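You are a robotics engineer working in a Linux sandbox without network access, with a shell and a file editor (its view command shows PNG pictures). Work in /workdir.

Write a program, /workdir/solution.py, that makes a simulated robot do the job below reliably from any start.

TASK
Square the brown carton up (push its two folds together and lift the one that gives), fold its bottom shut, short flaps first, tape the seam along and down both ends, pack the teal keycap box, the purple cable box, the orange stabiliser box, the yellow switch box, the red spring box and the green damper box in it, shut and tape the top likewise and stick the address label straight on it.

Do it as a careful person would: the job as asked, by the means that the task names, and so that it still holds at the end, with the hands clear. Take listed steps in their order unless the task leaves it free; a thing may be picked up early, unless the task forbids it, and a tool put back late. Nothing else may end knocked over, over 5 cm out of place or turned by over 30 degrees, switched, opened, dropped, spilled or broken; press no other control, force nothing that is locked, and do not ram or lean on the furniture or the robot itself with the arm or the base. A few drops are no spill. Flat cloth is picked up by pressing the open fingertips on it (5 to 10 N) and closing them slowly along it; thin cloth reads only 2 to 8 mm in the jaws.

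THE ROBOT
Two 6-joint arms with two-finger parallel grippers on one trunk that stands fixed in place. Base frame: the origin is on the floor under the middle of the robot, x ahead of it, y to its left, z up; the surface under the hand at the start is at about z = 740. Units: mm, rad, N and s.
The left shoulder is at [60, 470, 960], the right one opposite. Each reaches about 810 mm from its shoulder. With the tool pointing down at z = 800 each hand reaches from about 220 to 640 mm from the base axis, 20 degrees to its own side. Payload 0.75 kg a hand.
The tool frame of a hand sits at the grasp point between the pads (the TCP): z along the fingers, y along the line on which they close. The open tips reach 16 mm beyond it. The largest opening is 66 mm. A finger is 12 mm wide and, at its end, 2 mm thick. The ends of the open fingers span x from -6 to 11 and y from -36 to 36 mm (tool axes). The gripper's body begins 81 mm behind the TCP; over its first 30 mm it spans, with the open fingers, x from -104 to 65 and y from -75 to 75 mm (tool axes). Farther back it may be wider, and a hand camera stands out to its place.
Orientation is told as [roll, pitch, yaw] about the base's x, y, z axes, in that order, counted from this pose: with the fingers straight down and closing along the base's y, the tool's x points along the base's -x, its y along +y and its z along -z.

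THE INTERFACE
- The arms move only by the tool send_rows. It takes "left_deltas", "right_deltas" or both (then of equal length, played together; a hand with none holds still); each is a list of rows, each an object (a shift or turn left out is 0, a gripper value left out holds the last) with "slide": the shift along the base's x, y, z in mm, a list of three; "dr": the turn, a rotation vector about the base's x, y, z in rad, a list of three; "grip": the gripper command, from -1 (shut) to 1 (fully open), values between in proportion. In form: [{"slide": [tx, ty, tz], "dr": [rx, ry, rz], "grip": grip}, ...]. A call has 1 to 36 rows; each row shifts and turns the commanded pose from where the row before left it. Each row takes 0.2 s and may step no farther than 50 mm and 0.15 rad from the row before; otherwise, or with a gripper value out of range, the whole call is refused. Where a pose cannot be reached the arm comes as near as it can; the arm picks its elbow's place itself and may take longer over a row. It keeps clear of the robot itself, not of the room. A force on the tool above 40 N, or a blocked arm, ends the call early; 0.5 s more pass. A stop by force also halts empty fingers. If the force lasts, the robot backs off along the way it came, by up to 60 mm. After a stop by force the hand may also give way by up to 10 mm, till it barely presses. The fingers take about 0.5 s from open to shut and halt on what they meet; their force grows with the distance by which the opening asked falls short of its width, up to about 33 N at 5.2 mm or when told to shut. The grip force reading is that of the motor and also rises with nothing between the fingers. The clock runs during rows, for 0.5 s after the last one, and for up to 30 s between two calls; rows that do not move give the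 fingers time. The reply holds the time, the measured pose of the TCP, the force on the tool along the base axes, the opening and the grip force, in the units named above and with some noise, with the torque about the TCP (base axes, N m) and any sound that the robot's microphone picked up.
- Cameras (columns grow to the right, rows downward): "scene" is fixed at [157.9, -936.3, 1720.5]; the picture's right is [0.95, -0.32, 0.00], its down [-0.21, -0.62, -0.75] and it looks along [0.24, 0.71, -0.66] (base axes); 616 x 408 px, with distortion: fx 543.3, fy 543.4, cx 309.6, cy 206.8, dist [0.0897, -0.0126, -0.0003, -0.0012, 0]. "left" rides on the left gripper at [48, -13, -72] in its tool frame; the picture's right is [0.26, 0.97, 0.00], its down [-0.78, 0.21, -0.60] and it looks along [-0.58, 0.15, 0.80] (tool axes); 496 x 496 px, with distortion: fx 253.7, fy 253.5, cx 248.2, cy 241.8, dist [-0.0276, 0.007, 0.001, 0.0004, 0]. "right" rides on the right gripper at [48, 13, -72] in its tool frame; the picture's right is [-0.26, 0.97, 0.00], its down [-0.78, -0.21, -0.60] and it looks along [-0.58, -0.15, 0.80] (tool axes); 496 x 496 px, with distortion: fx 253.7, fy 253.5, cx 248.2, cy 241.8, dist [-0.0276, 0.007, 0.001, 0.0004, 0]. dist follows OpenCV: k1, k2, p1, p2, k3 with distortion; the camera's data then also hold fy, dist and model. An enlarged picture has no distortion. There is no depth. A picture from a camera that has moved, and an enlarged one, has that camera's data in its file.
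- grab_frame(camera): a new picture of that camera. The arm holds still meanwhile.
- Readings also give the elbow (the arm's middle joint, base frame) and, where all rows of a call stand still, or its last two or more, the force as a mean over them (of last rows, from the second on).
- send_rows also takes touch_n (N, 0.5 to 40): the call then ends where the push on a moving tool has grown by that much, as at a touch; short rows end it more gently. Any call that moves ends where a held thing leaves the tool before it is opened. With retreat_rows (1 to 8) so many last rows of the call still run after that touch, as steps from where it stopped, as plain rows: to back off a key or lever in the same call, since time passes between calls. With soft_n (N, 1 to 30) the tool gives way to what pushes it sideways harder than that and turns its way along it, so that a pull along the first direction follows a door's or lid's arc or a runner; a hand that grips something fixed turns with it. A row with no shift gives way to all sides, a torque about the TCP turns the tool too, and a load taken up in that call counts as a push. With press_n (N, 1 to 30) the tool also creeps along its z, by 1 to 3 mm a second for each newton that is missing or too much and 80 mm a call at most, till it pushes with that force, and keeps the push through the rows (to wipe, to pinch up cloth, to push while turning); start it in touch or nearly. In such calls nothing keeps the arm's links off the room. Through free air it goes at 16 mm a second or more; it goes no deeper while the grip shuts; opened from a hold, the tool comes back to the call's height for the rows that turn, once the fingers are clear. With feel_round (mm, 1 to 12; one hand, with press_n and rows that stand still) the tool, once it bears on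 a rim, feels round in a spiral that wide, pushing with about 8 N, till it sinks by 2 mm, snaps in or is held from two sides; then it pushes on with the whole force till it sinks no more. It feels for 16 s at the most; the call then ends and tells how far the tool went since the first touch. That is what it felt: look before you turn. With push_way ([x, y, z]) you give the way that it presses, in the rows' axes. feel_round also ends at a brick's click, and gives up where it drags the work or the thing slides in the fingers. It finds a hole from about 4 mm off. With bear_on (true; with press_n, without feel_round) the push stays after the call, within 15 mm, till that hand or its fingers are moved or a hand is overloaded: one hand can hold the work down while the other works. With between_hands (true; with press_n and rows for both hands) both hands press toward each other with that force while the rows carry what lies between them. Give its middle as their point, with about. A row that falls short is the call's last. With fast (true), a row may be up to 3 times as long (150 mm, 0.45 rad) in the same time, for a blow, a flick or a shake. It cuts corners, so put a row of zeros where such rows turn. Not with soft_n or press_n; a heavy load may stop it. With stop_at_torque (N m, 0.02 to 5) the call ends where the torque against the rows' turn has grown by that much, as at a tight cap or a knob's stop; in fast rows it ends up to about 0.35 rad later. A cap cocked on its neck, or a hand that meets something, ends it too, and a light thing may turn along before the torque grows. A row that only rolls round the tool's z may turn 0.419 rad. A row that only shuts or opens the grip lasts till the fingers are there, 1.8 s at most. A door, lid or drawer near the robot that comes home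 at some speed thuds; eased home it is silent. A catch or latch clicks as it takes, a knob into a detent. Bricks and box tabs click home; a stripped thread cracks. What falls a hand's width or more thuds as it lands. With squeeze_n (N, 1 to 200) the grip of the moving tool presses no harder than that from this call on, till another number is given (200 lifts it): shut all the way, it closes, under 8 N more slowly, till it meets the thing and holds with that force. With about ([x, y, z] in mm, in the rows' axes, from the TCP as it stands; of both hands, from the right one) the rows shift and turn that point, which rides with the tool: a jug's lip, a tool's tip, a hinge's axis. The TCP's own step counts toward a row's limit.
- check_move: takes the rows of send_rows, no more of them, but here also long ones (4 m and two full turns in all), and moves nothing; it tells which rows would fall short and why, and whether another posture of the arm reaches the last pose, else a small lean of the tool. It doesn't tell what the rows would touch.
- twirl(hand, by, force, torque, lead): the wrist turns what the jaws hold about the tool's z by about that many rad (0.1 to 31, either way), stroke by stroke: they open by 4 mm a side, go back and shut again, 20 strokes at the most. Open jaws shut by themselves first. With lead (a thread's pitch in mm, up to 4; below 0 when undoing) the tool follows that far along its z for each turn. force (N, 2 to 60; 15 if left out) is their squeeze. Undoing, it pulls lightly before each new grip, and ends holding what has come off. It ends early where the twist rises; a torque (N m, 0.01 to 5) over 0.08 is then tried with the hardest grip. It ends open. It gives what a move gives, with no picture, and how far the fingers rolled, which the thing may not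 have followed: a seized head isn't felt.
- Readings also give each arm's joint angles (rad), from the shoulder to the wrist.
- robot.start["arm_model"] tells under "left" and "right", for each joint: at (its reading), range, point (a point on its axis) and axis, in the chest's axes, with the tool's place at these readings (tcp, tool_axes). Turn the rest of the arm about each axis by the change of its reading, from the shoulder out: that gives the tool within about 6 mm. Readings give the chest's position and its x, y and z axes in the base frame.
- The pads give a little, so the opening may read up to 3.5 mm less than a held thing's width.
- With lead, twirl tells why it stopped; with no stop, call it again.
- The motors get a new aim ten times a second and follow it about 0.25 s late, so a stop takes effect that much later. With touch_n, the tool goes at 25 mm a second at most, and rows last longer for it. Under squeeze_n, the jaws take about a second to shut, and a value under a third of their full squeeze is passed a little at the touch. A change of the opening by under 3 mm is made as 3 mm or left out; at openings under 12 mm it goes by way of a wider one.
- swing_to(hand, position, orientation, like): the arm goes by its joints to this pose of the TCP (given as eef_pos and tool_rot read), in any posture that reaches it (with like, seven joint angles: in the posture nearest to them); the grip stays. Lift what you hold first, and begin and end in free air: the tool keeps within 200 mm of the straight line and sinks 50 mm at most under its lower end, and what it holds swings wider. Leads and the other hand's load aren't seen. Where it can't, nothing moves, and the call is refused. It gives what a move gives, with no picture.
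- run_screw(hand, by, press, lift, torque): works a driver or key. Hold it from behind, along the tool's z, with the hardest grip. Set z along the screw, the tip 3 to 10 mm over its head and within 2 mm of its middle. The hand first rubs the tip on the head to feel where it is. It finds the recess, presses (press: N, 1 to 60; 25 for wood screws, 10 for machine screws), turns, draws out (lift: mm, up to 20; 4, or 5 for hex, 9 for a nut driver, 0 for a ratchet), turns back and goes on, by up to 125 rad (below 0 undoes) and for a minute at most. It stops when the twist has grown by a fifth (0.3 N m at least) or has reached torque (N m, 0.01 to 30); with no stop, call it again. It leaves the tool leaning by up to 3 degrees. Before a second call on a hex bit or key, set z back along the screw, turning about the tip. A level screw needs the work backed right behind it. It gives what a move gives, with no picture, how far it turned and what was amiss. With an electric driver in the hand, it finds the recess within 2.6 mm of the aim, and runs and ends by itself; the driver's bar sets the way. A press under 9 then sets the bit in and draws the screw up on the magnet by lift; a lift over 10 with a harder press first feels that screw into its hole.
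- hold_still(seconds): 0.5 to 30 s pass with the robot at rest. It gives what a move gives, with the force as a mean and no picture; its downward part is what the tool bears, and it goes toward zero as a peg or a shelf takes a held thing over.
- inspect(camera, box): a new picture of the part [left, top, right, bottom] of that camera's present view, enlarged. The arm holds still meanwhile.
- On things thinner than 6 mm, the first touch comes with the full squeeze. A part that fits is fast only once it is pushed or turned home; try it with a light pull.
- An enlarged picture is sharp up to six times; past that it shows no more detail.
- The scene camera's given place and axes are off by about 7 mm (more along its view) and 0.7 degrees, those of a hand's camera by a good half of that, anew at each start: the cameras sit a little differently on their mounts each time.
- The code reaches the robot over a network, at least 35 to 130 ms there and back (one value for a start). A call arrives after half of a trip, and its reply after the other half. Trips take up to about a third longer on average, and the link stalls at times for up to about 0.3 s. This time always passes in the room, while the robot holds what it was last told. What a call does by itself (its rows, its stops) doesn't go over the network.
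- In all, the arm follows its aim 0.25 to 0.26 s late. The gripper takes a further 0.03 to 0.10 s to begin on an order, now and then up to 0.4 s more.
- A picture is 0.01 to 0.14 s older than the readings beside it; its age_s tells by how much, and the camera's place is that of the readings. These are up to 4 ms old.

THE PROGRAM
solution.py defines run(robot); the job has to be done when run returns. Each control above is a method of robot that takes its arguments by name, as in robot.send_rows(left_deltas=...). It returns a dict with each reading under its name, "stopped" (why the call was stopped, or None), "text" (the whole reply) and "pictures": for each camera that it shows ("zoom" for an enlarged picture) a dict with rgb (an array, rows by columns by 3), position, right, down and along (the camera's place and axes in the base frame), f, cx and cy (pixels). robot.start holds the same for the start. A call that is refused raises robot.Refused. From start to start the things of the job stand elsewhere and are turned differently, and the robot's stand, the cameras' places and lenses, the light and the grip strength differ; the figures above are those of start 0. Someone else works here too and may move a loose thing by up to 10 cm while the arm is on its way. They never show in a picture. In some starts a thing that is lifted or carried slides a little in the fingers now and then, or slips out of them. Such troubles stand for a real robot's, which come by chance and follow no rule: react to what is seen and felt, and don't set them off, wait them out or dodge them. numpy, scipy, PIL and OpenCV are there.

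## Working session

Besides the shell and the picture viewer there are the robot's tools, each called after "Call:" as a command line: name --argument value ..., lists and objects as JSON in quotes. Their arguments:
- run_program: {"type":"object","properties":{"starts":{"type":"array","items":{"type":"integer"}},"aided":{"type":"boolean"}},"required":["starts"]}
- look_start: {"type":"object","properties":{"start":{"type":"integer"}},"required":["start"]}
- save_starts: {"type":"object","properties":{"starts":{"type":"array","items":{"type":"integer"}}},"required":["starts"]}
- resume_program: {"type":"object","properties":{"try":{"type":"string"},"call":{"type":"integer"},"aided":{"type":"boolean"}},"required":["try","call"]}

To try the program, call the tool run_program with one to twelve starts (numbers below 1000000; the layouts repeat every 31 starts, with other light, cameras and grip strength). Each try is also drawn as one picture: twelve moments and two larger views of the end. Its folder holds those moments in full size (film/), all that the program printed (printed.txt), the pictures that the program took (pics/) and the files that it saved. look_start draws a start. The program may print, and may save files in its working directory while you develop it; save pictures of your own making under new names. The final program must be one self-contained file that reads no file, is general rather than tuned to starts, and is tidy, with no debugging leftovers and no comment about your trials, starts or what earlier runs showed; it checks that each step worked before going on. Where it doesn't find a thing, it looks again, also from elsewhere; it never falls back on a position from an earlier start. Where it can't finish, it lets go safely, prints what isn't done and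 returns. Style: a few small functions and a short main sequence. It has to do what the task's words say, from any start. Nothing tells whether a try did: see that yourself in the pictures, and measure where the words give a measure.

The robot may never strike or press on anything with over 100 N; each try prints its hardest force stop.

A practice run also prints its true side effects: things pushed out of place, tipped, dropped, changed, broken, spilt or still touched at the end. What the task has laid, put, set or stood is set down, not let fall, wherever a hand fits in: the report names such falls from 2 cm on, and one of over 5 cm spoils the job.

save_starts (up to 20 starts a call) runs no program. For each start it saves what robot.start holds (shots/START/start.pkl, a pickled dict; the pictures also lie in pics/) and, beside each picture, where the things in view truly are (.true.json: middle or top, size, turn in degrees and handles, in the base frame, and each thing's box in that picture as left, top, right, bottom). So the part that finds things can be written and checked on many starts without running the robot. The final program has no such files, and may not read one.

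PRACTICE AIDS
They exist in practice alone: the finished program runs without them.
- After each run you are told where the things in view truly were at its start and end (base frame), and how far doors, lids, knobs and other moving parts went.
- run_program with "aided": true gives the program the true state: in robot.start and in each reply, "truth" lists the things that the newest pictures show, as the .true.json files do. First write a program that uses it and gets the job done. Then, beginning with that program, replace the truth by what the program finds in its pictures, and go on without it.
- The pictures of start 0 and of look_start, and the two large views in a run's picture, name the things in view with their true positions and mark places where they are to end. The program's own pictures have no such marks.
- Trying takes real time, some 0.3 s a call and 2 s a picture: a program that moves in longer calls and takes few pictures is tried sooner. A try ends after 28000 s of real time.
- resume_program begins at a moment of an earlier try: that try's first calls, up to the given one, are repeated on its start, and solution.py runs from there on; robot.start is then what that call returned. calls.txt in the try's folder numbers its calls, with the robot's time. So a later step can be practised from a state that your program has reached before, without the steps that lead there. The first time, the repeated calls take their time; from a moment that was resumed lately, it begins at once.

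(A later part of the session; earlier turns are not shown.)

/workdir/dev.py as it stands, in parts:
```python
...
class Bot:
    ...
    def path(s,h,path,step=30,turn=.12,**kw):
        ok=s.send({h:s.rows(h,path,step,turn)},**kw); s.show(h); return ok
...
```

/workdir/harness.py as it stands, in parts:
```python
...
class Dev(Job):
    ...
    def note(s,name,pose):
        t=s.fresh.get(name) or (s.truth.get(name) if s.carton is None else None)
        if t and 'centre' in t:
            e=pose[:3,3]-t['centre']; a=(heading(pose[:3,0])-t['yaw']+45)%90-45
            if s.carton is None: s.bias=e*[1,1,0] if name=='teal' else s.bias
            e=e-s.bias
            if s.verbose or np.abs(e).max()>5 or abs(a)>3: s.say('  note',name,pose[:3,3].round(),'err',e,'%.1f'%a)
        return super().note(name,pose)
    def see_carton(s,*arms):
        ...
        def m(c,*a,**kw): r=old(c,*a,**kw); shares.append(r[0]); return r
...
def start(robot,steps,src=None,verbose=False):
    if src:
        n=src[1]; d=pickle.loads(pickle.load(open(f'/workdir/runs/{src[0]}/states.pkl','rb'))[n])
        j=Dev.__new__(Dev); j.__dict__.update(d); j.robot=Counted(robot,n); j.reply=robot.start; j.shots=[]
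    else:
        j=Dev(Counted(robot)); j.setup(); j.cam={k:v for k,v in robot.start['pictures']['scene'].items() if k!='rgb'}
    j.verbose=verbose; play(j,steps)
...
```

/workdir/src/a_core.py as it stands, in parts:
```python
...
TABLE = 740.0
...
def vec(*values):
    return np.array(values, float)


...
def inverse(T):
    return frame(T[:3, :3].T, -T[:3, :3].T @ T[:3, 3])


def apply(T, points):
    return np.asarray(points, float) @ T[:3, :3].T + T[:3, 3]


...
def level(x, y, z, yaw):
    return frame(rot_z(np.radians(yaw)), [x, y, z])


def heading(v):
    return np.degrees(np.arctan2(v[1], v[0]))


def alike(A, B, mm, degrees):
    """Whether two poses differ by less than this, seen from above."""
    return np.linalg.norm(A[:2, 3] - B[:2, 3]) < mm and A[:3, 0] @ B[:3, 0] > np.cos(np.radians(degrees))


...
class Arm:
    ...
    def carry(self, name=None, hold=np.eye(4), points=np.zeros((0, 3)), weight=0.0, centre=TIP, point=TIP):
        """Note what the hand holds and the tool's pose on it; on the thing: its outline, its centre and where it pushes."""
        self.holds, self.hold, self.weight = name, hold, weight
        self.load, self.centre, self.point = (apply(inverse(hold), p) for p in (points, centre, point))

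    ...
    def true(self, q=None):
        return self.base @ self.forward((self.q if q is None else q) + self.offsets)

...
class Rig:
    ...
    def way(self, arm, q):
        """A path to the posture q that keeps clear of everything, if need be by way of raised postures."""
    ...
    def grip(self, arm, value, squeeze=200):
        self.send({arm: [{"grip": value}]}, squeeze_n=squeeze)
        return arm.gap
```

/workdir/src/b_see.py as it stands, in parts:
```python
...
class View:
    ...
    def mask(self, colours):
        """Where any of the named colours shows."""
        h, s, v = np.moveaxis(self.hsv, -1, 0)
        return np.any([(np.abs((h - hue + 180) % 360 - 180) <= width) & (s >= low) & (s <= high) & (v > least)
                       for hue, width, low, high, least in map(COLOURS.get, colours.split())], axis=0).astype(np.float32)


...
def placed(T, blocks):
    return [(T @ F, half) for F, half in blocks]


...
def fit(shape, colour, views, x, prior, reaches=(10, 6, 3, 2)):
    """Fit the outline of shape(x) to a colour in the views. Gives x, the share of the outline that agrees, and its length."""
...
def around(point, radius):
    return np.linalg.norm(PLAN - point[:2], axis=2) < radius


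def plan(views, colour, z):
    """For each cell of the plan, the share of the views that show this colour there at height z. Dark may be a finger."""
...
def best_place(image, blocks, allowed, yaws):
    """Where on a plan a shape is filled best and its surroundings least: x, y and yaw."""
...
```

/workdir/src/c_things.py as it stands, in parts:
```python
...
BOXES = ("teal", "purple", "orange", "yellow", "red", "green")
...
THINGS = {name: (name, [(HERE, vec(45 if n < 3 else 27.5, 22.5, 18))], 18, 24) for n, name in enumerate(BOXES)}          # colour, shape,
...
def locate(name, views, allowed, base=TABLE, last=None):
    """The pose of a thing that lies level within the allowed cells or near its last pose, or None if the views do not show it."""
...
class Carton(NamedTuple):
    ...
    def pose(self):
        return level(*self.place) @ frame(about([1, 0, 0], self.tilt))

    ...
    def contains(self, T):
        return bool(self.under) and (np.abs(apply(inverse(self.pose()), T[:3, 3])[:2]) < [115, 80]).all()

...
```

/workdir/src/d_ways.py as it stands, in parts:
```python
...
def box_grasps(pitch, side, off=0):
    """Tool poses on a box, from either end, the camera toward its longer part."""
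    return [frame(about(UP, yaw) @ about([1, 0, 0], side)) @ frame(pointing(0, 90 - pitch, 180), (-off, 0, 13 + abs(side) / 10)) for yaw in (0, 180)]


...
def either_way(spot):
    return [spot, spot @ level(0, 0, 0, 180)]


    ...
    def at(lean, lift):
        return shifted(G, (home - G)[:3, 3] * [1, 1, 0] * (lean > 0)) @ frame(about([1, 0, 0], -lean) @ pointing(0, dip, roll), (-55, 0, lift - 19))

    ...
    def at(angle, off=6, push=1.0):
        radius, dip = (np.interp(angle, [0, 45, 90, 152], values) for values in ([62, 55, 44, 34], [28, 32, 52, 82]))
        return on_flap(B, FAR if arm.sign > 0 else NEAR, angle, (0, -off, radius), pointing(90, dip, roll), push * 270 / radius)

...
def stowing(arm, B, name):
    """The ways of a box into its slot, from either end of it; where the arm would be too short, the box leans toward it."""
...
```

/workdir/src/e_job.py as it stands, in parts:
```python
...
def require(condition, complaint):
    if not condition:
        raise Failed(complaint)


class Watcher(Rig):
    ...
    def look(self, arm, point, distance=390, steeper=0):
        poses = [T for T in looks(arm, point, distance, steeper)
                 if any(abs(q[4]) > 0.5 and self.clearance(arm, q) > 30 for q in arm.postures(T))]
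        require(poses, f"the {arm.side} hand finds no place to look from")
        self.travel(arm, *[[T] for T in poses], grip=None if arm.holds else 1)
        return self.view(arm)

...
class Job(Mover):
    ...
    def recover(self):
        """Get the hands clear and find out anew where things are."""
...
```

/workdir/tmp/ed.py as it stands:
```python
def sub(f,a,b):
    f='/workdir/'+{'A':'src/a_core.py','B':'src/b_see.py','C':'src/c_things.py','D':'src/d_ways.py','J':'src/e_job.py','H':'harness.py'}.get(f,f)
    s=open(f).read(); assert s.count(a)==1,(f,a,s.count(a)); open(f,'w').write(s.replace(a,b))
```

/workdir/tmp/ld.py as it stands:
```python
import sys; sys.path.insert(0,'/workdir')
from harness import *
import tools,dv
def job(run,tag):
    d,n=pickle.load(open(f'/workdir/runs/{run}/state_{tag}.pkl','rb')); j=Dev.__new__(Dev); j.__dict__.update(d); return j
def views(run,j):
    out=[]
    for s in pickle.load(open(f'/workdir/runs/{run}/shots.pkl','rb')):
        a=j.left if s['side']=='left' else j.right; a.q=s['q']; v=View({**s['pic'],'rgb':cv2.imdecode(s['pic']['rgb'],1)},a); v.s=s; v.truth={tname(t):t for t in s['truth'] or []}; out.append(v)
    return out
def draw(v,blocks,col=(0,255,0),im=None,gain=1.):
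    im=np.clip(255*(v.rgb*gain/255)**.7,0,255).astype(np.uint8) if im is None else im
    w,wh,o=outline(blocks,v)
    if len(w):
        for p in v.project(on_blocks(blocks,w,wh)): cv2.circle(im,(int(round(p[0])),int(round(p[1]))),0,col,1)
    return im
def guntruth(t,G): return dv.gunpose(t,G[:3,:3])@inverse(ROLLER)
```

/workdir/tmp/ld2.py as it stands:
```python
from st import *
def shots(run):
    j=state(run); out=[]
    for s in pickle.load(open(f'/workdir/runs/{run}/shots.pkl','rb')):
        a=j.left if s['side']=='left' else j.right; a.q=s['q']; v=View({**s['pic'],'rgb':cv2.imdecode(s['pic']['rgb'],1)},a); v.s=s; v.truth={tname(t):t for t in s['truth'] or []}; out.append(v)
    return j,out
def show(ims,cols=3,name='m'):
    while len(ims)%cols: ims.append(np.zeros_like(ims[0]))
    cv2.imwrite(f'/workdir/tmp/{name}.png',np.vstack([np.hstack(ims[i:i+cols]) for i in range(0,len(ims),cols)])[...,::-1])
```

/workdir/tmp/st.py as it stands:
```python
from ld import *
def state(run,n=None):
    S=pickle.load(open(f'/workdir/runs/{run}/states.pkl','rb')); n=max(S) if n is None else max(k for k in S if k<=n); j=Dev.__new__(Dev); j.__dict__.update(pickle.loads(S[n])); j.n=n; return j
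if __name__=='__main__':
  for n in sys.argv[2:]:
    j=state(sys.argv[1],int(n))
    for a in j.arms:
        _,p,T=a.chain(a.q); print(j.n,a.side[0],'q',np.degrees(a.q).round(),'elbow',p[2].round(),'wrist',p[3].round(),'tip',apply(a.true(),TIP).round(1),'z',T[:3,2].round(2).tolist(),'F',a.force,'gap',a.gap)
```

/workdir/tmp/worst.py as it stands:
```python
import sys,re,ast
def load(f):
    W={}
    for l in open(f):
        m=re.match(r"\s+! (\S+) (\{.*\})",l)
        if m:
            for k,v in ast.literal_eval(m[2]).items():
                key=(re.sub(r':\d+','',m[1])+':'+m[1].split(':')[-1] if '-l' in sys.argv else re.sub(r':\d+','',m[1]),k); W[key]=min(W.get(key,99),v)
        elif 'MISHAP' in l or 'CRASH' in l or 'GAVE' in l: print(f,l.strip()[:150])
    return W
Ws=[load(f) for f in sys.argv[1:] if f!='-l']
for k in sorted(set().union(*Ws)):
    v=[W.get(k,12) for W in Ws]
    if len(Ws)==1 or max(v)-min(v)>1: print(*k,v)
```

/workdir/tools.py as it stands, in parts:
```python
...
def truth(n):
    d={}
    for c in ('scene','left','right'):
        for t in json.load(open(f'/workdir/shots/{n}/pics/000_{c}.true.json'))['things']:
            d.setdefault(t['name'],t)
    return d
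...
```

```bash
cd /workdir && cat > tmp/e3.py <<'E'
from ed import sub
sub('A','[[x, y, -95] for x in (-30, 30) for y in (-80, 80)]','[[x, y, z] for x in (-29, 29) for y in (-78, 78) for z in (-81, -110)]')
sub('C','''def locate(name, views, allowed, base=TABLE, last=None):
    """The pose of a thing that lies level within the allowed cells or near its last pose, or None if the views do not show it."""
    colour, blocks, middle, top = THINGS[name]
    x, y, yaw = best_place(plan(views, colour, base + top), blocks, allowed, range(0, 360, 6))
    guesses = [(x, y, yaw + more) for more in ((0, 60, 120) if name in BOXES else (0,))]
    if last is not None:
        guesses.append((*last[:2, 3], heading(last[:3, 0])))
    fits = [fit(lambda p: placed(level(*p), blocks), colour, views, [x, y, base + middle, yaw], [10, 10, 3, 12], (14, 8, 4, 2))
            for x, y, yaw in guesses]
    p, share, length = max(fits, key=lambda found: found[1] * found[2])
    if name == "gun":
        p[2] = base + middle
    else:
        ahead = 0 if last is None else guesses[-1][2]
''','''def locate(name, views, allowed, bases=(TABLE,), last=None):
    """The pose of a thing that lies level at one of these heights, within the allowed cells or near its last pose; else None."""
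    (colour, blocks, middle, top), guesses = THINGS[name], []
    for base in bases:
        x, y, yaw = best_place(plan(views, colour, base + top), blocks, allowed, range(0, 360, 6))
        guesses += [(x, y, base + middle, yaw + more) for more in ((0, 60, 120) if name in BOXES else (0,))]
    if last is not None:
        guesses.append((*last[:2, 3], bases[0] + middle, heading(last[:3, 0])))
    fits = [fit(lambda p: placed(level(*p), blocks), colour, views, guess, [10, 10, 3, 12], (14, 8, 4, 2)) for guess in guesses]
    p, share, length = max(fits, key=lambda found: found[1] * found[2])
    if name == "gun":
        p[2] = TABLE + middle
    else:
        ahead = 0 if last is None else guesses[-1][3]
''')
sub('J','anywhere, TABLE, self.at.get(name))','anywhere, last=self.at.get(name))')
sub('J','[self.look(self.left, middle, 300, 28)], around(middle, 105), TABLE + 25)','[self.look(self.left, middle, 300, 28)], around(middle, 105), TABLE + vec(7, 43, 79))')
sub('J','130), before[2, 3] - THINGS[name][2], before)','130), [before[2, 3] - THINGS[name][2]], before)')
sub('J','40), middle[2] - 75, level(','40), [middle[2] - 75], level(')
sub('H','allowed,base=0,last=None','allowed,bases=0,last=None')
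E
cd tmp && python3 e3.py && cat > g7.py <<'E'
from ld2 import *
j,V=shots('098_start2'); ims=[]
for v in V:
    if v.s['side']=='left' and v.s['t']>560 and v.pose[2,2]<-.93 and v.pose[2,3]>1000:
        c=pickle.loads(v.s['carton']); m=c.pose()[:3,3]
        for name in ('purple','red'):
            t=v.truth.get(name)
            if t and np.linalg.norm(t['centre'][:2]-m[:2])<110:
                p=locate(name,[v],around(m,105),TABLE+vec(7,43,79)); print(round(v.s['t']),name,t['centre'],t['yaw'],t.get('tilt'),None if p is None else (p[:3,3].round(),round(heading(p[:3,0]))))
        ims.append(v.rgb.astype(np.uint8))
show(ims[:3]); print(j.bias)
E
python3 g7.py; grep -n -A3 MISHAP ../runs/098_start2/printed.txt | cut -c1-160 | head -40
```

```text
819 purple [427.0, -4.0, 765.0] 165.0 0 None
819 red [440.0, 47.0, 837.0] 166.0 0 (array([440.,  44., 834.]), -14)
839 purple [427.0, -4.0, 765.0] 165.0 0 None
839 red [440.0, 47.0, 837.0] 166.0 0 (array([440.,  45., 835.]), -14)
859 purple [427.0, -4.0, 765.0] 165.0 0 None
859 red [440.0, 47.0, 837.0] 166.0 0 (array([440.,  45., 835.]), -14)
879 purple [427.0, -4.0, 765.0] 165.0 0 None
879 red [440.0, 47.0, 837.0] 166.0 0 (array([440.,  44., 834.]), -14)
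899 purple [427.0, -4.0, 765.0] 165.0 0 None
899 red [440.0, 47.0, 837.0] 166.0 0 (array([440.,  45., 835.]), -14)
919 purple [427.0, -4.0, 765.0] 165.0 0 None
919 red [440.0, 47.0, 837.0] 166.0 0 (array([440.,  45., 835.]), -14)
[ 0.9  -1.43 -0.  ]
36:  608 MISHAP at call 226 put:178 < carry:231 < pack:482 < <lambda>:572
37-Mishap: dropped on purpose
38-  618   carton [363.  42. 792. -15.] skew 92 [-58.   1. -57.  -1.] [0.83] | err [-0.64 -1.47  1.75] [ 0.02 -0.09 -0.41] skew 88 bt-55 ft-56 rb89
39-  664   carton [363.  42. 790. -15.] skew 92 [-57.  -1. -50.  -1.] [0.97] | err [-0.55 -1.37 -0.17] [ 0.18 -0.06 -0.29] skew 88 bt-55 fb90 ft-56
--
48:  800 MISHAP at call 322 put:178 < pack:486 < <lambda>:572
49-Mishap: dropped on purpose
50-  813   carton [374.  37. 790. -15.] skew 92 [-58.  -1. -56.  -1.] [0.86] | err [-0.52 -1.06  0.5 ] [-0.01 -0.08 -0.31] skew 87 bt-55 ft-56 lt0 rb89
51-  819   note red [445.  38. 782.] err [  4.15  -7.86 -55.38] -0.3
52:  822 MISHAP at call 332 require:15 < recheck:102 < approach:154 < take:164 < pack:485 < <lambda>:572
53-Mishap: the red thing is gone
54-  832   carton [374.  37. 791. -15.] skew 92 [-58.  -0. -56.  -1.] [0.86] | err [-0.58 -1.14  1.33] [-0.01 -0.08 -0.32] skew 87 bt-55 ft-56 lt0 rb89
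55-  839   note red [445.  38. 782.] err [  4.42  -7.51 -54.9 ] -0.3
56:  842 MISHAP at call 341 require:15 < recheck:102 < approach:154 < take:164 < pack:485 < <lambda>:572
57-Mishap: the red thing is gone
58-  852   carton [374.  37. 791. -15.] skew 92 [-58.  -0. -56.  -1.] [0.89] | err [-0.57 -1.4   1.27] [-0.01 -0.08 -0.28] skew 87 bt-55 ft-56 lt0 rb89
59-  859   note red [445.  39. 782.] err [  4.14  -6.64 -55.37] -0.0
60:  862 MISHAP at call 350 require:15 < recheck:102 < approach:154 < take:164 < pack:485 < <lambda>:572
61-Mishap: the red thing is gone
62-  872   carton [374.  37. 791. -15.] skew 92 [-58.  -0. -56.  -1.] [0.87] | err [-0.73 -1.64  1.11] [-0.01 -0.08 -0.24] skew 87 bt-55 ft-56 lt0 rb89
63-  879   note red [445.  38. 782.] err [  3.99  -7.8  -55.15] -0.4
64:  882 MISHAP at call 359 require:15 < recheck:102 < approach:154 < take:164 < pack:485 < <lambda>:572
65-Mishap: the red thing is gone
66-  893   carton [374.  37. 792. -15.] skew 92 [-59.   0. -57.  -1.] [0.87] | err [-0.41 -1.16  1.78] [-0.01 -0.08 -0.27] skew 87 bt-55 ft-56 lt0 rb89
67-  899   note red [445.  38. 781.] err [  4.08  -7.25 -55.51] -0.6
68:  902 MISHAP at call 368 require:15 < recheck:102 < approach:154 < take:164 < pack:485 < <lambda>:572
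69-Mishap: the red thing is gone
70-  913   carton [374.  37. 792. -15.] skew 92 [-58.  -0. -56.  -1.] [0.86] | err [-0.58 -1.34  1.71] [-0.01 -0.08 -0.23] skew 87 bt-55 ft-56 lt0 rb89
71-  919   note red [444.  38. 781.] err [  3.6   -7.7  -55.62] -0.3
72:  922 MISHAP at call 377 require:15 < recheck:102 < approach:154 < take:164 < pack:485 < <lambda>:572
73-Mishap: the red thing is gone
74-  922 GAVE UP pack the red box
```

View /workdir/tmp/m.png

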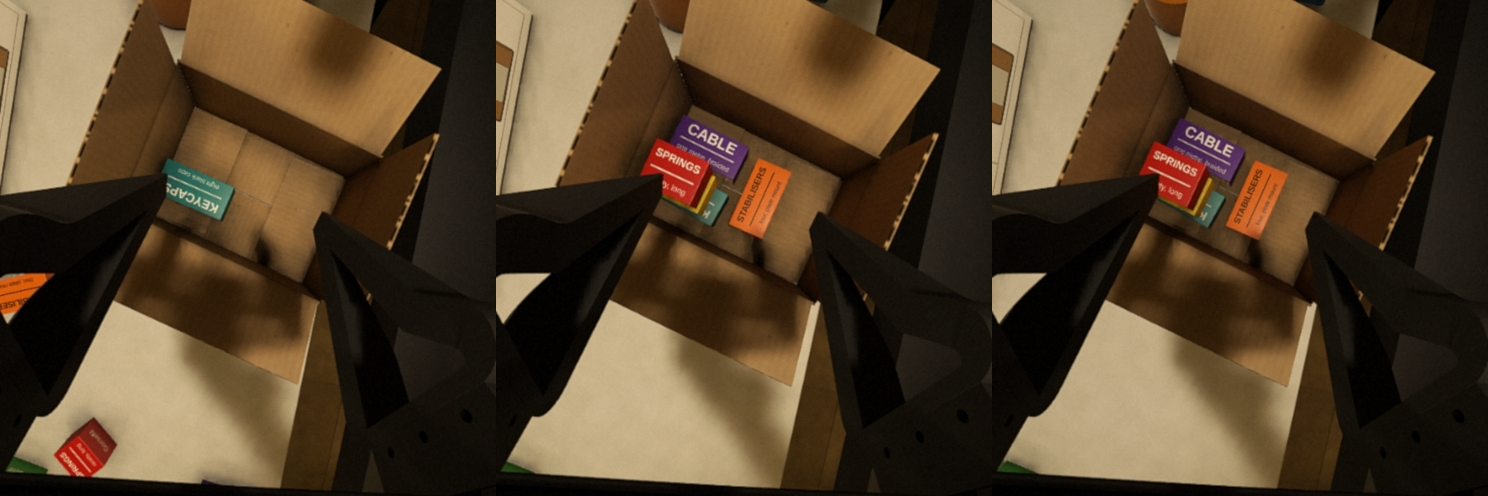

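```bash
cd /workdir/tmp && cat > g8.py <<'E'
from ld2 import *
j,V=shots('098_start2'); ims=[]
f=c_things.fit
def g(*a):
    r=f(*a); R.append(r); return r
c_things.fit=g
for v in V:
    if v.s['side']=='left' and 560<v.s['t']<830 and v.pose[2,2]<-.93 and v.pose[2,3]>1000:
        c=pickle.loads(v.s['carton']); m=c.pose()[:3,3]
        for name in BOXES:
            t=v.truth.get(name); R=[]
            p=locate(name,[v],around(m,105),TABLE+vec(7,43,79)); b=max(R,key=lambda r:r[1]*r[2]); print(round(v.s['t']),name,t and (t['centre'],t['yaw']),b[0],'%.2f'%b[1],b[2])
        ims+=[(v.rgb*(.3+.7*v.mask('purple teal')[...,None])).astype(np.uint8)[60:300,120:360]]
show([cv2.resize(i,None,fx=2,fy=2) for i in ims[:2]],2)
E
python3 g8.py
```

```text
624 teal ([429.0, 54.0, 765.0], -13.0) [432.12  50.66 763.   -13.2 ] 0.93 39
624 purple ([312.0, 498.0, 758.0], 173.0) [260.  24. 765.  -6.] 0.00 0
624 orange ([638.0, 228.0, 758.0], 23.0) [303.31 125.37 764.97 -15.46] 0.11 5
624 yellow ([349.0, 546.0, 758.0], 89.0) [260.  24. 765.  -6.] 0.00 0
624 red ([523.0, 438.0, 758.0], -42.0) [260.  24. 765.  -6.] 0.00 0
624 green ([616.0, 514.0, 758.0], 168.0) [356.33  56.16 836.96  88.9 ] 0.06 3
819 teal ([441.0, 56.0, 765.0], -18.0) [406.88  37.85 836.98  73.07] 0.34 21
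819 purple ([427.0, -4.0, 765.0], 165.0) [427.44 -10.61 762.82 -22.37] 0.47 22
819 orange ([350.0, 45.0, 764.0], -103.0) [351.03  42.19 761.78  76.93] 0.74 37
819 yellow ([438.0, 52.0, 801.0], -15.0) [437.93  49.91 800.72 -13.49] 0.57 20
819 red ([440.0, 47.0, 837.0], 166.0) [440.04  44.44 834.32 -14.17] 1.00 38
819 green ([616.0, 514.0, 758.0], 168.0) [419.44  58.31 801.04 -17.86] 0.14 6
```

```bash
cd /workdir && cat > tmp/e4.py <<'E'
from ed import sub
sub('J','''        middle = self.carton.pose()[:3, 3]
        pose = locate(name, [self.look(self.left, middle, 300, 28)], around(middle, 105), TABLE + vec(7, 43, 79))
        if pose is not None and self.carton.contains(pose):
            self.note(name, pose)
        return name in self.obstacles
''','''        middle = self.carton.pose()[:3, 3]
        for distance, steeper in ((300, 28), (245, 20)):
            pose = locate(name, [self.look(self.left, middle, distance, steeper)], around(middle, 105), TABLE + vec(7, 43, 79))
            if pose is not None and self.carton.contains(pose):
                self.note(name, pose)
                return True
        return False
''')
E
cd tmp && python3 e4.py; python3 -c "
import pickle; print([k for k in sorted(pickle.load(open('/workdir/runs/098_start2/states.pkl','rb'))) if 315<k<335])"; sed -n 318,331p ../runs/098_start2/calls.txt; cd ..; cat > solution.py <<'E'
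import sys; sys.path.insert(0,'/workdir')
from harness import *
def t(j):
    j.lifted={}; j.home=j.at['gun']; j.recover()
def run(robot):
    start(robot,[t,*range(15,20)],src=('098_start2',324))
E
```

```text
[317, 318, 320, 323, 324, 325, 327, 329, 331, 333, 334]
318 792.1 s send_rows
319 792.2 s grab_frame
320 798.3 s send_rows
321 799.3 s send_rows
322 800.5 s send_rows
323 803.3 s send_rows
324 806.1 s send_rows
325 811.0 s send_rows
326 811.1 s grab_frame
327 812.9 s send_rows
328 813.0 s grab_frame
329 819.2 s send_rows
330 819.3 s grab_frame
331 822.4 s send_rows
```

Call:
resume_program --try "098_start2" --call 324 --aided true

```text
start 2: the program ran to its end; ended at 1244 s after 149 calls; force stops 7, the hardest at 45 N; side effects: none; picture: runs/100_start2/film.png
truly, at the start (base frame, mm): brown carton middle [376.0, 165.0, 742.0], turned -85.0 degrees; teal keycap box middle [328.0, 344.0, 758.0], turned 179.0 degrees; brown carton inside top [334.0, 161.0, 823.0], turned -85.0 degrees; purple cable box middle [608.0, 115.0, 758.0], turned -82.0 degrees; orange stabiliser box middle [638.0, 228.0, 758.0], turned 23.0 degrees; yellow switch box middle [320.0, 410.0, 758.0], turned 163.0 degrees; red spring box middle [523.0, 438.0, 758.0], turned -42.0 degrees; green damper box middle [616.0, 514.0, 758.0], turned 168.0 degrees; address label middle [511.0, -350.0, 815.0], turned -90.0 degrees; brown carton back bottom flap middle [300.0, -2.0, 751.0], turned to 0.0 degrees (shut 90.0, open 0.0); brown carton back wall middle [388.0, 5.0, 751.0], turned to 178.0 degrees (shut 90.0, open 0.0); brown carton front bottom flap middle [287.0, 158.0, 742.0], turned to 0.0 degrees (shut 90.0, open 0.0); brown carton back top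 flap middle [477.0, 13.0, 751.0], turned to 0.0 degrees (shut 90.0, open 0.0); brown carton left bottom flap middle [288.0, 193.0, 748.0], turned to 0.0 degrees (shut 90.0, open 0.0); brown carton left wall middle [373.0, 200.0, 748.0], turned to 2.0 degrees (shut 90.0, open 0.0); blue tape gun middle [445.0, -221.0, 769.0], turned 10.0 degrees
truly, at the end (base frame, mm): brown carton middle [448.0, -193.0, 790.0], turned -169.0 degrees; purple cable box middle [498.0, -128.0, 765.0], turned -168.0 degrees; orange stabiliser box middle [407.0, -118.0, 764.0], turned -76.0 degrees; yellow switch box middle [474.0, -78.0, 801.0], turned 31.0 degrees; red spring box middle [408.0, -66.0, 808.0], turned -158.0 degrees; green damper box middle [431.0, -118.0, 800.0], turned 106.0 degrees; address label middle [511.0, -350.0, 815.0], turned -90.0 degrees; brown carton back top flap middle [409.0, -33.0, 879.0], turned to -1.7 degrees (shut 90.0, open 0.0); brown carton front top flap middle [451.0, -205.0, 877.0], turned to -17.8 degrees (shut 90.0, open 0.0); brown carton left top flap middle [517.0, -96.0, 865.0], turned to 41.8 degrees (shut 90.0, open 0.0); brown carton right top flap middle [354.0, -127.0, 835.0], turned to 88.2 degrees (shut 90.0, open 0.0); brown carton back wall middle [409.0, -34.0, 790.0], turned to 92.4 degrees (shut 90.0, open 0.0); blue tape gun middle [476.0, -250.0, 769.0], turned 6.0 degrees; label feeder middle [537.0, -350.0, 777.0], turned -90.0 degrees; brown carton left wall middle [543.0, -90.0, 790.0], turned to 87.6 degrees (shut 90.0, open 0.0); brown carton right wall middle [314.0, -137.0, 790.0], turned to 87.6 degrees (shut 90.0, open 0.0)
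truly, parts that move: brown carton back bottom flap turns from 90 (shut) to 0 (open) degrees: 0 at the start, -2.1 to 90.3 on the way, 90 at the end; brown carton back wall turns from 90 (shut) to 0 (open) degrees: 178 at the start, 45 to 178 on the way, 92.4 at the end; brown carton front bottom flap turns from 90 (shut) to 0 (open) degrees: 0 at the start, -1.5 to 90.3 on the way, 90 at the end; brown carton back top flap turns from 90 (shut) to 0 (open) degrees: 0 at the start, -96.7 to 5.3 on the way, -1.7 at the end; brown carton left bottom flap turns from 90 (shut) to 0 (open) degrees: 0 at the start, 0 to 148.4 on the way, 89.7 at the end; brown carton left wall turns from 90 (shut) to 0 (open) degrees: 2 at the start, 2 to 135 on the way, 87.6 at the end; brown carton left top flap turns from 90 (shut) to 0 (open) degrees: 0 at the start, -0.3 to 72.4 on the way, 41.8 at the end; brown carton front top flap turns from 90 (shut) to 0 (open) degrees: 0 at the start, -98.5 to 1.3 on the way, -17.8 at the end
 carton [ 408. -104.  792.   11.] skew 93 [-29.  92.  89.  92.] [0.82] | err [-1.02 -3.24  2.29] [ 0.02  0.02 -0.68] skew 87 bt-1 ft-27 lt41 rt88
 1123    >> 432 stopped in row 10 (left hand): the force on the tool passed its limit at 40 N (the readings are from after the stop); the commande
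 1123 MISHAP at call 432 perform:145 < fold:396 < shut_top:517
Mishap: stopped in row 10 (left hand): the force on the tool passed its limit at 40 N (the readings are from after the stop)
 1142   carton [ 423. -118.  794.   12.] skew 92 [-15.  92.  89.  92.] [0.46, 0.56, 0.68, 0.77] | err [-2.26 -2.16  3.85] [ 0.11 -0.   -0.52] skew 87 bt-10 fb90 ft-17 lt41 rt88
 1146   carton [ 424. -119.  792.   12.] skew 93 [-18.  92.  89.  92.] [0.82] | err [-1.37 -3.74  2.08] [-0.   -0.   -0.74] skew 87 bt-10 ft-17 lt41 rt88
 1161    >> 445 stopped in row 8 (left hand): the force on the tool passed its limit at 41 N (the readings are from after the stop); the commanded
 1161 MISHAP at call 445 perform:145 < fold:396 < shut_top:517
Mishap: stopped in row 8 (left hand): the force on the tool passed its limit at 41 N (the readings are from after the stop)
 1180   carton [ 426. -117.  792.   12.] skew 92 [-18.  92.  89.  92.] [0.45, 0.55, 0.73, 0.84] | err [-1.81 -3.02  2.54] [ 0.12  0.02 -0.71] skew 87 bt-1 fb90 ft-17 lt41 rt88
 1184   carton [ 426. -118.  792.   12.] skew 93 [-18.  92.  89.  92.] [0.85] | err [-1.29 -3.44  2.14] [ 0.01 -0.   -0.56] skew 87 bt-1 ft-17 lt41 rt88
 1200    >> 458 stopped in row 10 (left hand): the force on the tool passed its limit at 45 N (the readings are from after the stop); the commande
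 1200 MISHAP at call 458 perform:145 < fold:396 < shut_top:517
Mishap: stopped in row 10 (left hand): the force on the tool passed its limit at 45 N (the readings are from after the stop)
 1219   carton [ 429. -116.  792.   11.] skew 93 [-18.  92.  89.  92.] [0.46, 0.57, 0.76, 0.83] | err [-1.34 -3.02  2.32] [ 0.1   0.04 -0.7 ] skew 87 bt-1 fb90 ft-17 lt41 rt88
 1222   carton [ 429. -117.  792.   11.] skew 93 [-18.  92.  89.  92.] [0.84] | err [-1.31 -3.68  2.01] [ 0.01  0.02 -0.62] skew 87 bt-1 ft-17 lt41 rt88
 1238    >> 471 stopped in row 9 (left hand): the force on the tool passed its limit at 43 N (the readings are from after the stop); the commanded
 1238 MISHAP at call 471 perform:145 < fold:396 < shut_top:517
Mishap: stopped in row 9 (left hand): the force on the tool passed its limit at 43 N (the readings are from after the stop)
 1238 GAVE UP shut the top
```

```bash
cd /workdir && head -32 runs/100_start2/printed.txt | cut -c1-200
```

```text
  813   carton [374.  38. 791. -15.] skew 92 [-58.  -1. -56.  -1.] [0.88] | err [-0.53 -0.64  0.63] [-0.01 -0.08 -0.3 ] skew 87 bt-55 ft-56 lt0 rb89
  847   carton [378.  58. 791. -15.] skew 92 [-74.  -2. -64.   1.] [0.72] | err [ 2.22 19.56  1.41] [-0.01  0.09 -0.4 ] skew 87 bt-55 ft-56 lb89 lt0
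  858 == 15 pack the red box done at call 347
  876   carton [374.  37. 790. -15.] skew 92 [-58.  -1. -50.  -1.] [0.89]
  889 == 16 pack the green box done at call 363
  893   carton [374.  37. 791. -15.] skew 92 [-58.  -1. -56.  -1.] [0.85] | err [-0.53 -1.42  0.88] [-0.01 -0.08 -0.26] skew 87 bt-55 ft-56 lt0 rb89
  953    >> 378 stopped in row 23 (right hand): the force on the tool passed its limit at 40 N (the readings are from after the stop); the command
  953 MISHAP at call 378 perform:145 < shut_top:529
Mishap: stopped in row 23 (right hand): the force on the tool passed its limit at 40 N (the readings are from after the stop)
  977   carton [415. -19. 790. -16.] skew 93 [-47.  92. -65.  92.] [0.2, 0.0, 0.21, 0.0, 0.42, 0.41, 0.4, 0.6, 0.24, 0.25, 0.25, 0.18, 0.4, 0.56, 0.53, 0.64] | err [-0.77 -1.34  0.14] [ 0.11 -0.12 -0.
  987   carton [414. -30. 792. -16.] skew 94 [-41.  92. -66.  92.] [0.56, 0.55, 0.61] | err [ -1.33 -13.36   1.95] [-0.01 -0.05 -0.36] skew 87 bb90 bt-5 fb90 ft-15 lt39 rb89 rt88
  992    >> 397 left hand out of reach, approached as far as the arm can: row 15 (row 15: the arm can't take that pose from this posture; short by
 1048    >> 408 stopped in row 6 (right hand): the force on the tool passed its limit at 40 N (the readings are from after the stop); the commande
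 1048 MISHAP at call 408 perform:144 < shut_top:529
Mishap: stopped in row 6 (right hand): the force on the tool passed its limit at 40 N (the readings are from after the stop)
 1065   carton [408. -92. 792.  11.] skew 92 [-30.  92.  74.  92.] [0.0, 0.0, 0.0, 0.16, 0.3, 0.44, 0.73, 0.67] | err [-0.95 -0.8   1.86] [ 0.16  0.06 -0.21] skew 88 bt-2 fb90 ft-27 lt41 rt88
 1071   carton [408. -92. 792.  11.] skew 92 [-34.  92.  89.  92.] [0.8] | err [-1.08 -1.03  2.25] [ 0.05  0.02 -0.31] skew 88 bt-2 ft-27 lt41 rt88
 1086    >> 420 stopped in row 5 (left hand): the force on the tool passed its limit at 41 N (the readings are from after the stop); the commanded
 1086 MISHAP at call 420 perform:145 < fold:396 < shut_top:517
Mishap: stopped in row 5 (left hand): the force on the tool passed its limit at 41 N (the readings are from after the stop)
 1103   carton [ 407. -104.  792.   12.] skew 92 [-31.  92.  89.  92.] [0.54, 0.59, 0.75, 0.84] | err [-2.35 -2.43  2.41] [ 0.15  0.04 -0.17] skew 87 bt-1 fb90 ft-27 lt41 rt88
 1107   carton [ 408. -104.  792.   11.] skew 93 [-29.  92.  89.  92.] [0.82] | err [-1.02 -3.24  2.29] [ 0.02  0.02 -0.68] skew 87 bt-1 ft-27 lt41 rt88
 1123    >> 432 stopped in row 10 (left hand): the force on the tool passed its limit at 40 N (the readings are from after the stop); the commande
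 1123 MISHAP at call 432 perform:145 < fold:396 < shut_top:517
Mishap: stopped in row 10 (left hand): the force on the tool passed its limit at 40 N (the readings are from after the stop)
 1142   carton [ 423. -118.  794.   12.] skew 92 [-15.  92.  89.  92.] [0.46, 0.56, 0.68, 0.77] | err [-2.26 -2.16  3.85] [ 0.11 -0.   -0.52] skew 87 bt-10 fb90 ft-17 lt41 rt88
 1146   carton [ 424. -119.  792.   12.] skew 93 [-18.  92.  89.  92.] [0.82] | err [-1.37 -3.74  2.08] [-0.   -0.   -0.74] skew 87 bt-10 ft-17 lt41 rt88
 1161    >> 445 stopped in row 8 (left hand): the force on the tool passed its limit at 41 N (the readings are from after the stop); the commanded
 1161 MISHAP at call 445 perform:145 < fold:396 < shut_top:517
Mishap: stopped in row 8 (left hand): the force on the tool passed its limit at 41 N (the readings are from after the stop)
 1180   carton [ 426. -117.  792.   12.] skew 92 [-18.  92.  89.  92.] [0.45, 0.55, 0.73, 0.84] | err [-1.81 -3.02  2.54] [ 0.12  0.02 -0.71] skew 87 bt-1 fb90 ft-17 lt41 rt88
 1184   carton [ 426. -118.  792.   12.] skew 93 [-18.  92.  89.  92.] [0.85] | err [-1.29 -3.44  2.14] [ 0.01 -0.   -0.56] skew 87 bt-1 ft-17 lt41 rt88
```

View /workdir/runs/100_start2/film.png

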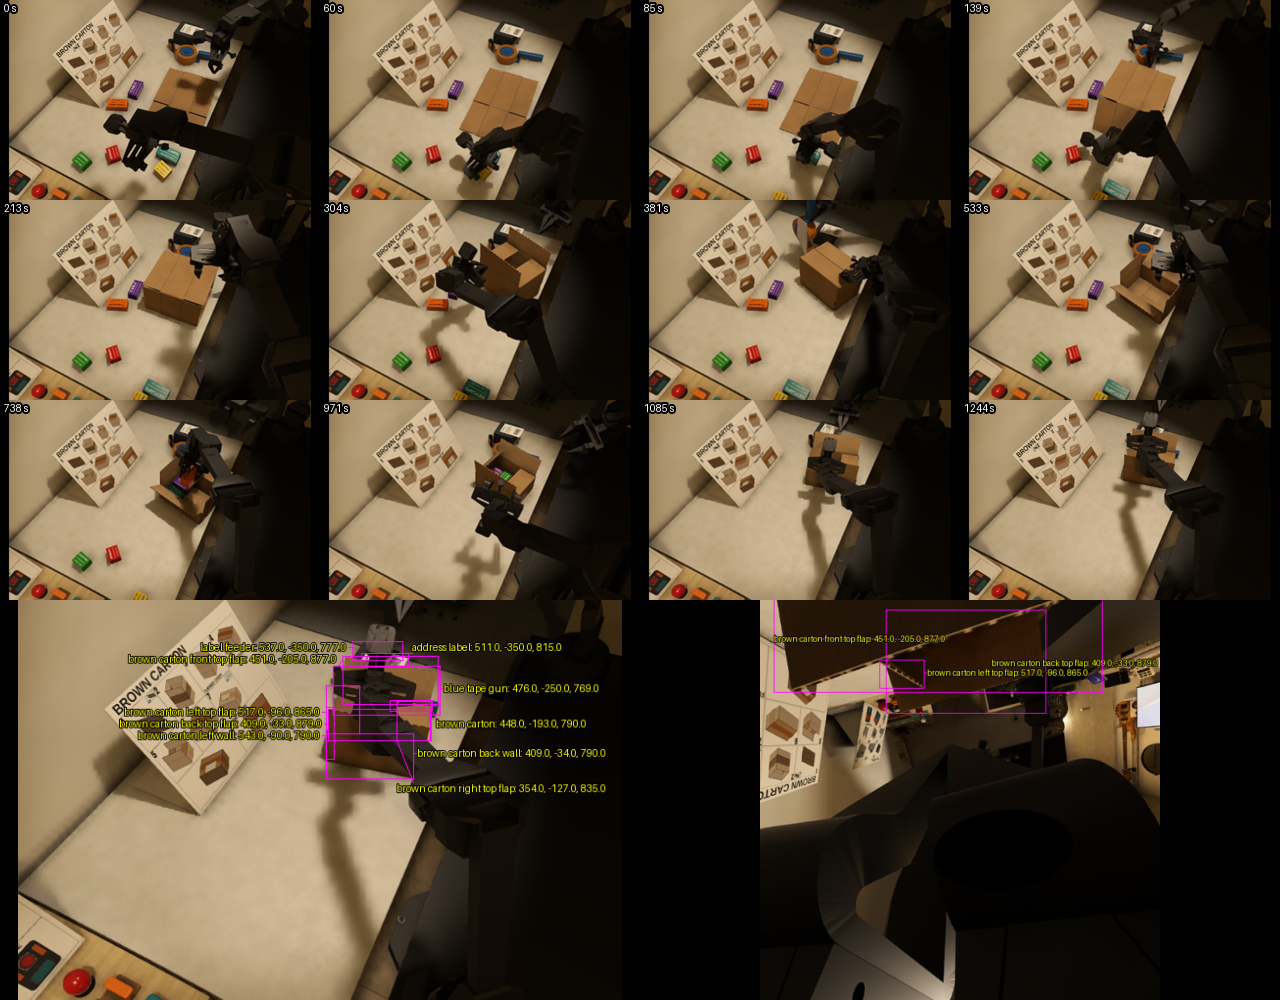

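```bash
cd /workdir/tmp && cat > g9.py <<'E'
from st import *
import glob
E={}
for f in sorted(glob.glob('/workdir/runs/09[128]*/states.pkl')+glob.glob('/workdir/runs/100*/states.pkl')):
    run=f.split('/')[-2]; S=pickle.load(open(f,'rb')); prev=None
    for n in sorted(S):
        j=Dev.__new__(Dev); j.__dict__.update(pickle.loads(S[n]))
        if prev:
            for a,b in zip(j.arms,prev.arms):
                if b.holds and not a.holds:
                    e=(b.true()-b.true(b.goal))[:3,3]; k=('slot' if j.carton.contains(j.at[b.holds]) else 'box') if b.holds in BOXES else b.holds; E.setdefault(k,[]).append((*e,np.linalg.norm(b.force)))
                    if abs(e[2])>6 or np.linalg.norm(e)>9: print(run,n,k,b.holds,e.round(),b.force)
        prev=j
for k,v in E.items(): print(k,len(v),np.mean(v,0),np.std(v,0))
E
python3 g9.py; python3 - <<'E'
from ld2 import *
j,V=shots('100_start2')
for v in V:
    if 850<v.s['t']<900: print(round(v.s['t']),v.s['side'],[(n,t['centre'],t['yaw'],t.get('tilt')) for n,t in v.truth.items() if n in('red','yellow','green')])
E
```

```text
092_start26 303 slot green [ 1. -3.  8.] [ 0.7 -3.9 11.1]
098_start7 154 gun gun [ 2.  2. 12.] [-7.  -0.5 19.8]
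098_start7 198 gun gun [ 3.  2. 11.] [-11.3  -5.3  21.9]
098_start7 334 slot orange [ 1. -2.  7.] [-2.8  1.8 11.6]
100_start2 347 slot red [ 2. -7. 22.] [-11.9  12.3  26.9]
box 52 [-0.93  0.07 -0.57  6.  ] [0.96 0.85 0.76 3.05]
gun 32 [-0.18 -0.74  1.64 10.7 ] [1.28 1.39 3.02 4.17]
slot 78 [-0.77  0.01  1.26 11.17] [1.29 1.32 3.06 4.78]
label 10 [-0.4   0.44 -1.75  6.33] [0.78 0.67 0.69 1.87]
865 left [('yellow', [439.0, 54.0, 801.0], -14.0, 0), ('red', [436.0, 81.0, 837.0], 165.0, 15), ('green', [616.0, 514.0, 758.0], 168.0, 0)]
866 left [('yellow', [439.0, 54.0, 801.0], -14.0, 0), ('red', [436.0, 81.0, 837.0], 165.0, 15), ('green', [616.0, 514.0, 758.0], 168.0, 0)]
876 right [('yellow', [439.0, 54.0, 801.0], -14.0, 0), ('red', [436.0, 81.0, 837.0], 165.0, 15), ('green', [615.0, 511.0, 835.0], 168.0, 0)]
880 left [('yellow', [439.0, 54.0, 801.0], -14.0, 0), ('red', [436.0, 81.0, 837.0], 165.0, 15), ('green', [383.0, 68.0, 925.0], 76.0, 0)]
892 left [('yellow', [444.0, 54.0, 801.0], -11.0, 0), ('red', [438.0, 80.0, 837.0], 167.0, 12), ('green', [373.0, 38.0, 800.0], 75.0, 2)]
893 right [('yellow', [444.0, 54.0, 801.0], -11.0, 0), ('red', [438.0, 80.0, 837.0], 167.0, 12), ('green', [373.0, 38.0, 800.0], 75.0, 2)]
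```

```bash
cd /workdir && cat > tmp/e5.py <<'E'
from ed import sub
sub('J','''        arm.carry()
        self.grip(arm, 0.2 if name''','''        require(not self.carton.contains(way[-1]) or (arm.true() - tools[-1])[2, 3] < 14, f"the {name} box does not go into its place")
        arm.carry()
        self.grip(arm, 0.2 if name''')
sub('J','''        if self.carton.contains(self.at[name]):
            inside = inverse(self.carton.pose()) @ self.at[name]
            if np.linalg.norm(inside[:3, 3] - [x, y, height - 25]) < 12 and abs(np.sin(np.radians(heading(inside[:3, 0]) - yaw))) < 0.2:
                return
            holds = [min(box_grasps(0, 0, off), key=lambda H: np.abs(apply(inside @ H, [-20, 0, 0])[0]))]
        else:
''','''        inside = self.carton.contains(self.at[name])
        if inside:
            lies = inverse(self.carton.pose()) @ self.at[name]
            if abs(lies[2, 3] + 25 - height) < 12 and any(alike(lies, spot, 12, 12) for spot in either_way(level(x, y, 0, yaw))):
                return
            holds = [min(box_grasps(0, 0, off), key=lambda H: np.abs(apply(lies @ H, [-20, 0, 0])[0]))]
        else:
''')
sub('J','*stowing(left, self.see_carton(self.right).pose(), name))','*stowing(left, (self.carton if inside else self.see_carton(self.right)).pose(), name))')
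E
cd tmp && python3 e5.py && cd .. && python3 harness.py all > tmp/dry_all.txt 2>&1; grep -cE "END" tmp/dry_all.txt;  python3 tmp/worst.py tmp/dry_all.txt | awk '{v=$NF; gsub(/[\[\]]/,"",v); if (v+0<1) print}'
cat > solution.py <<'E'
import sys; sys.path.insert(0,'/workdir')
from harness import *
def run(robot):
    start(robot,list(range(22)))
E
```

```text
Still running in the background as job /tmp/bash_jobs.1000/b674c24c9354 (pid 14033).
```

```bash
cat /tmp/bash_jobs.1000/b674c24c9354/stdout /tmp/bash_jobs.1000/b674c24c9354/stderr; nproc
```

```text
31
attempt>survey rstretch [0]
attempt>tape rlimit [0]
carry>take ljump [0]
cut_tape>roll rshelfload [-7]
put_back>put rshelf [-19]
square_up>break_open lthings [-5]
stand_up>stand rjump [0]
take>approach rlimit [0]
take>approach rshelf [-19]
take>approach rthings [-3]
take_gun>take rlimit [0]
take_gun>take rshelf [-19]
take_gun>take rthings [-3]
tape>roll rshelfload [-4]
turn_over>move_carton rshelf [0]
turn_over>move_carton rthings [-7]
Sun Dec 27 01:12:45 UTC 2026
2
```

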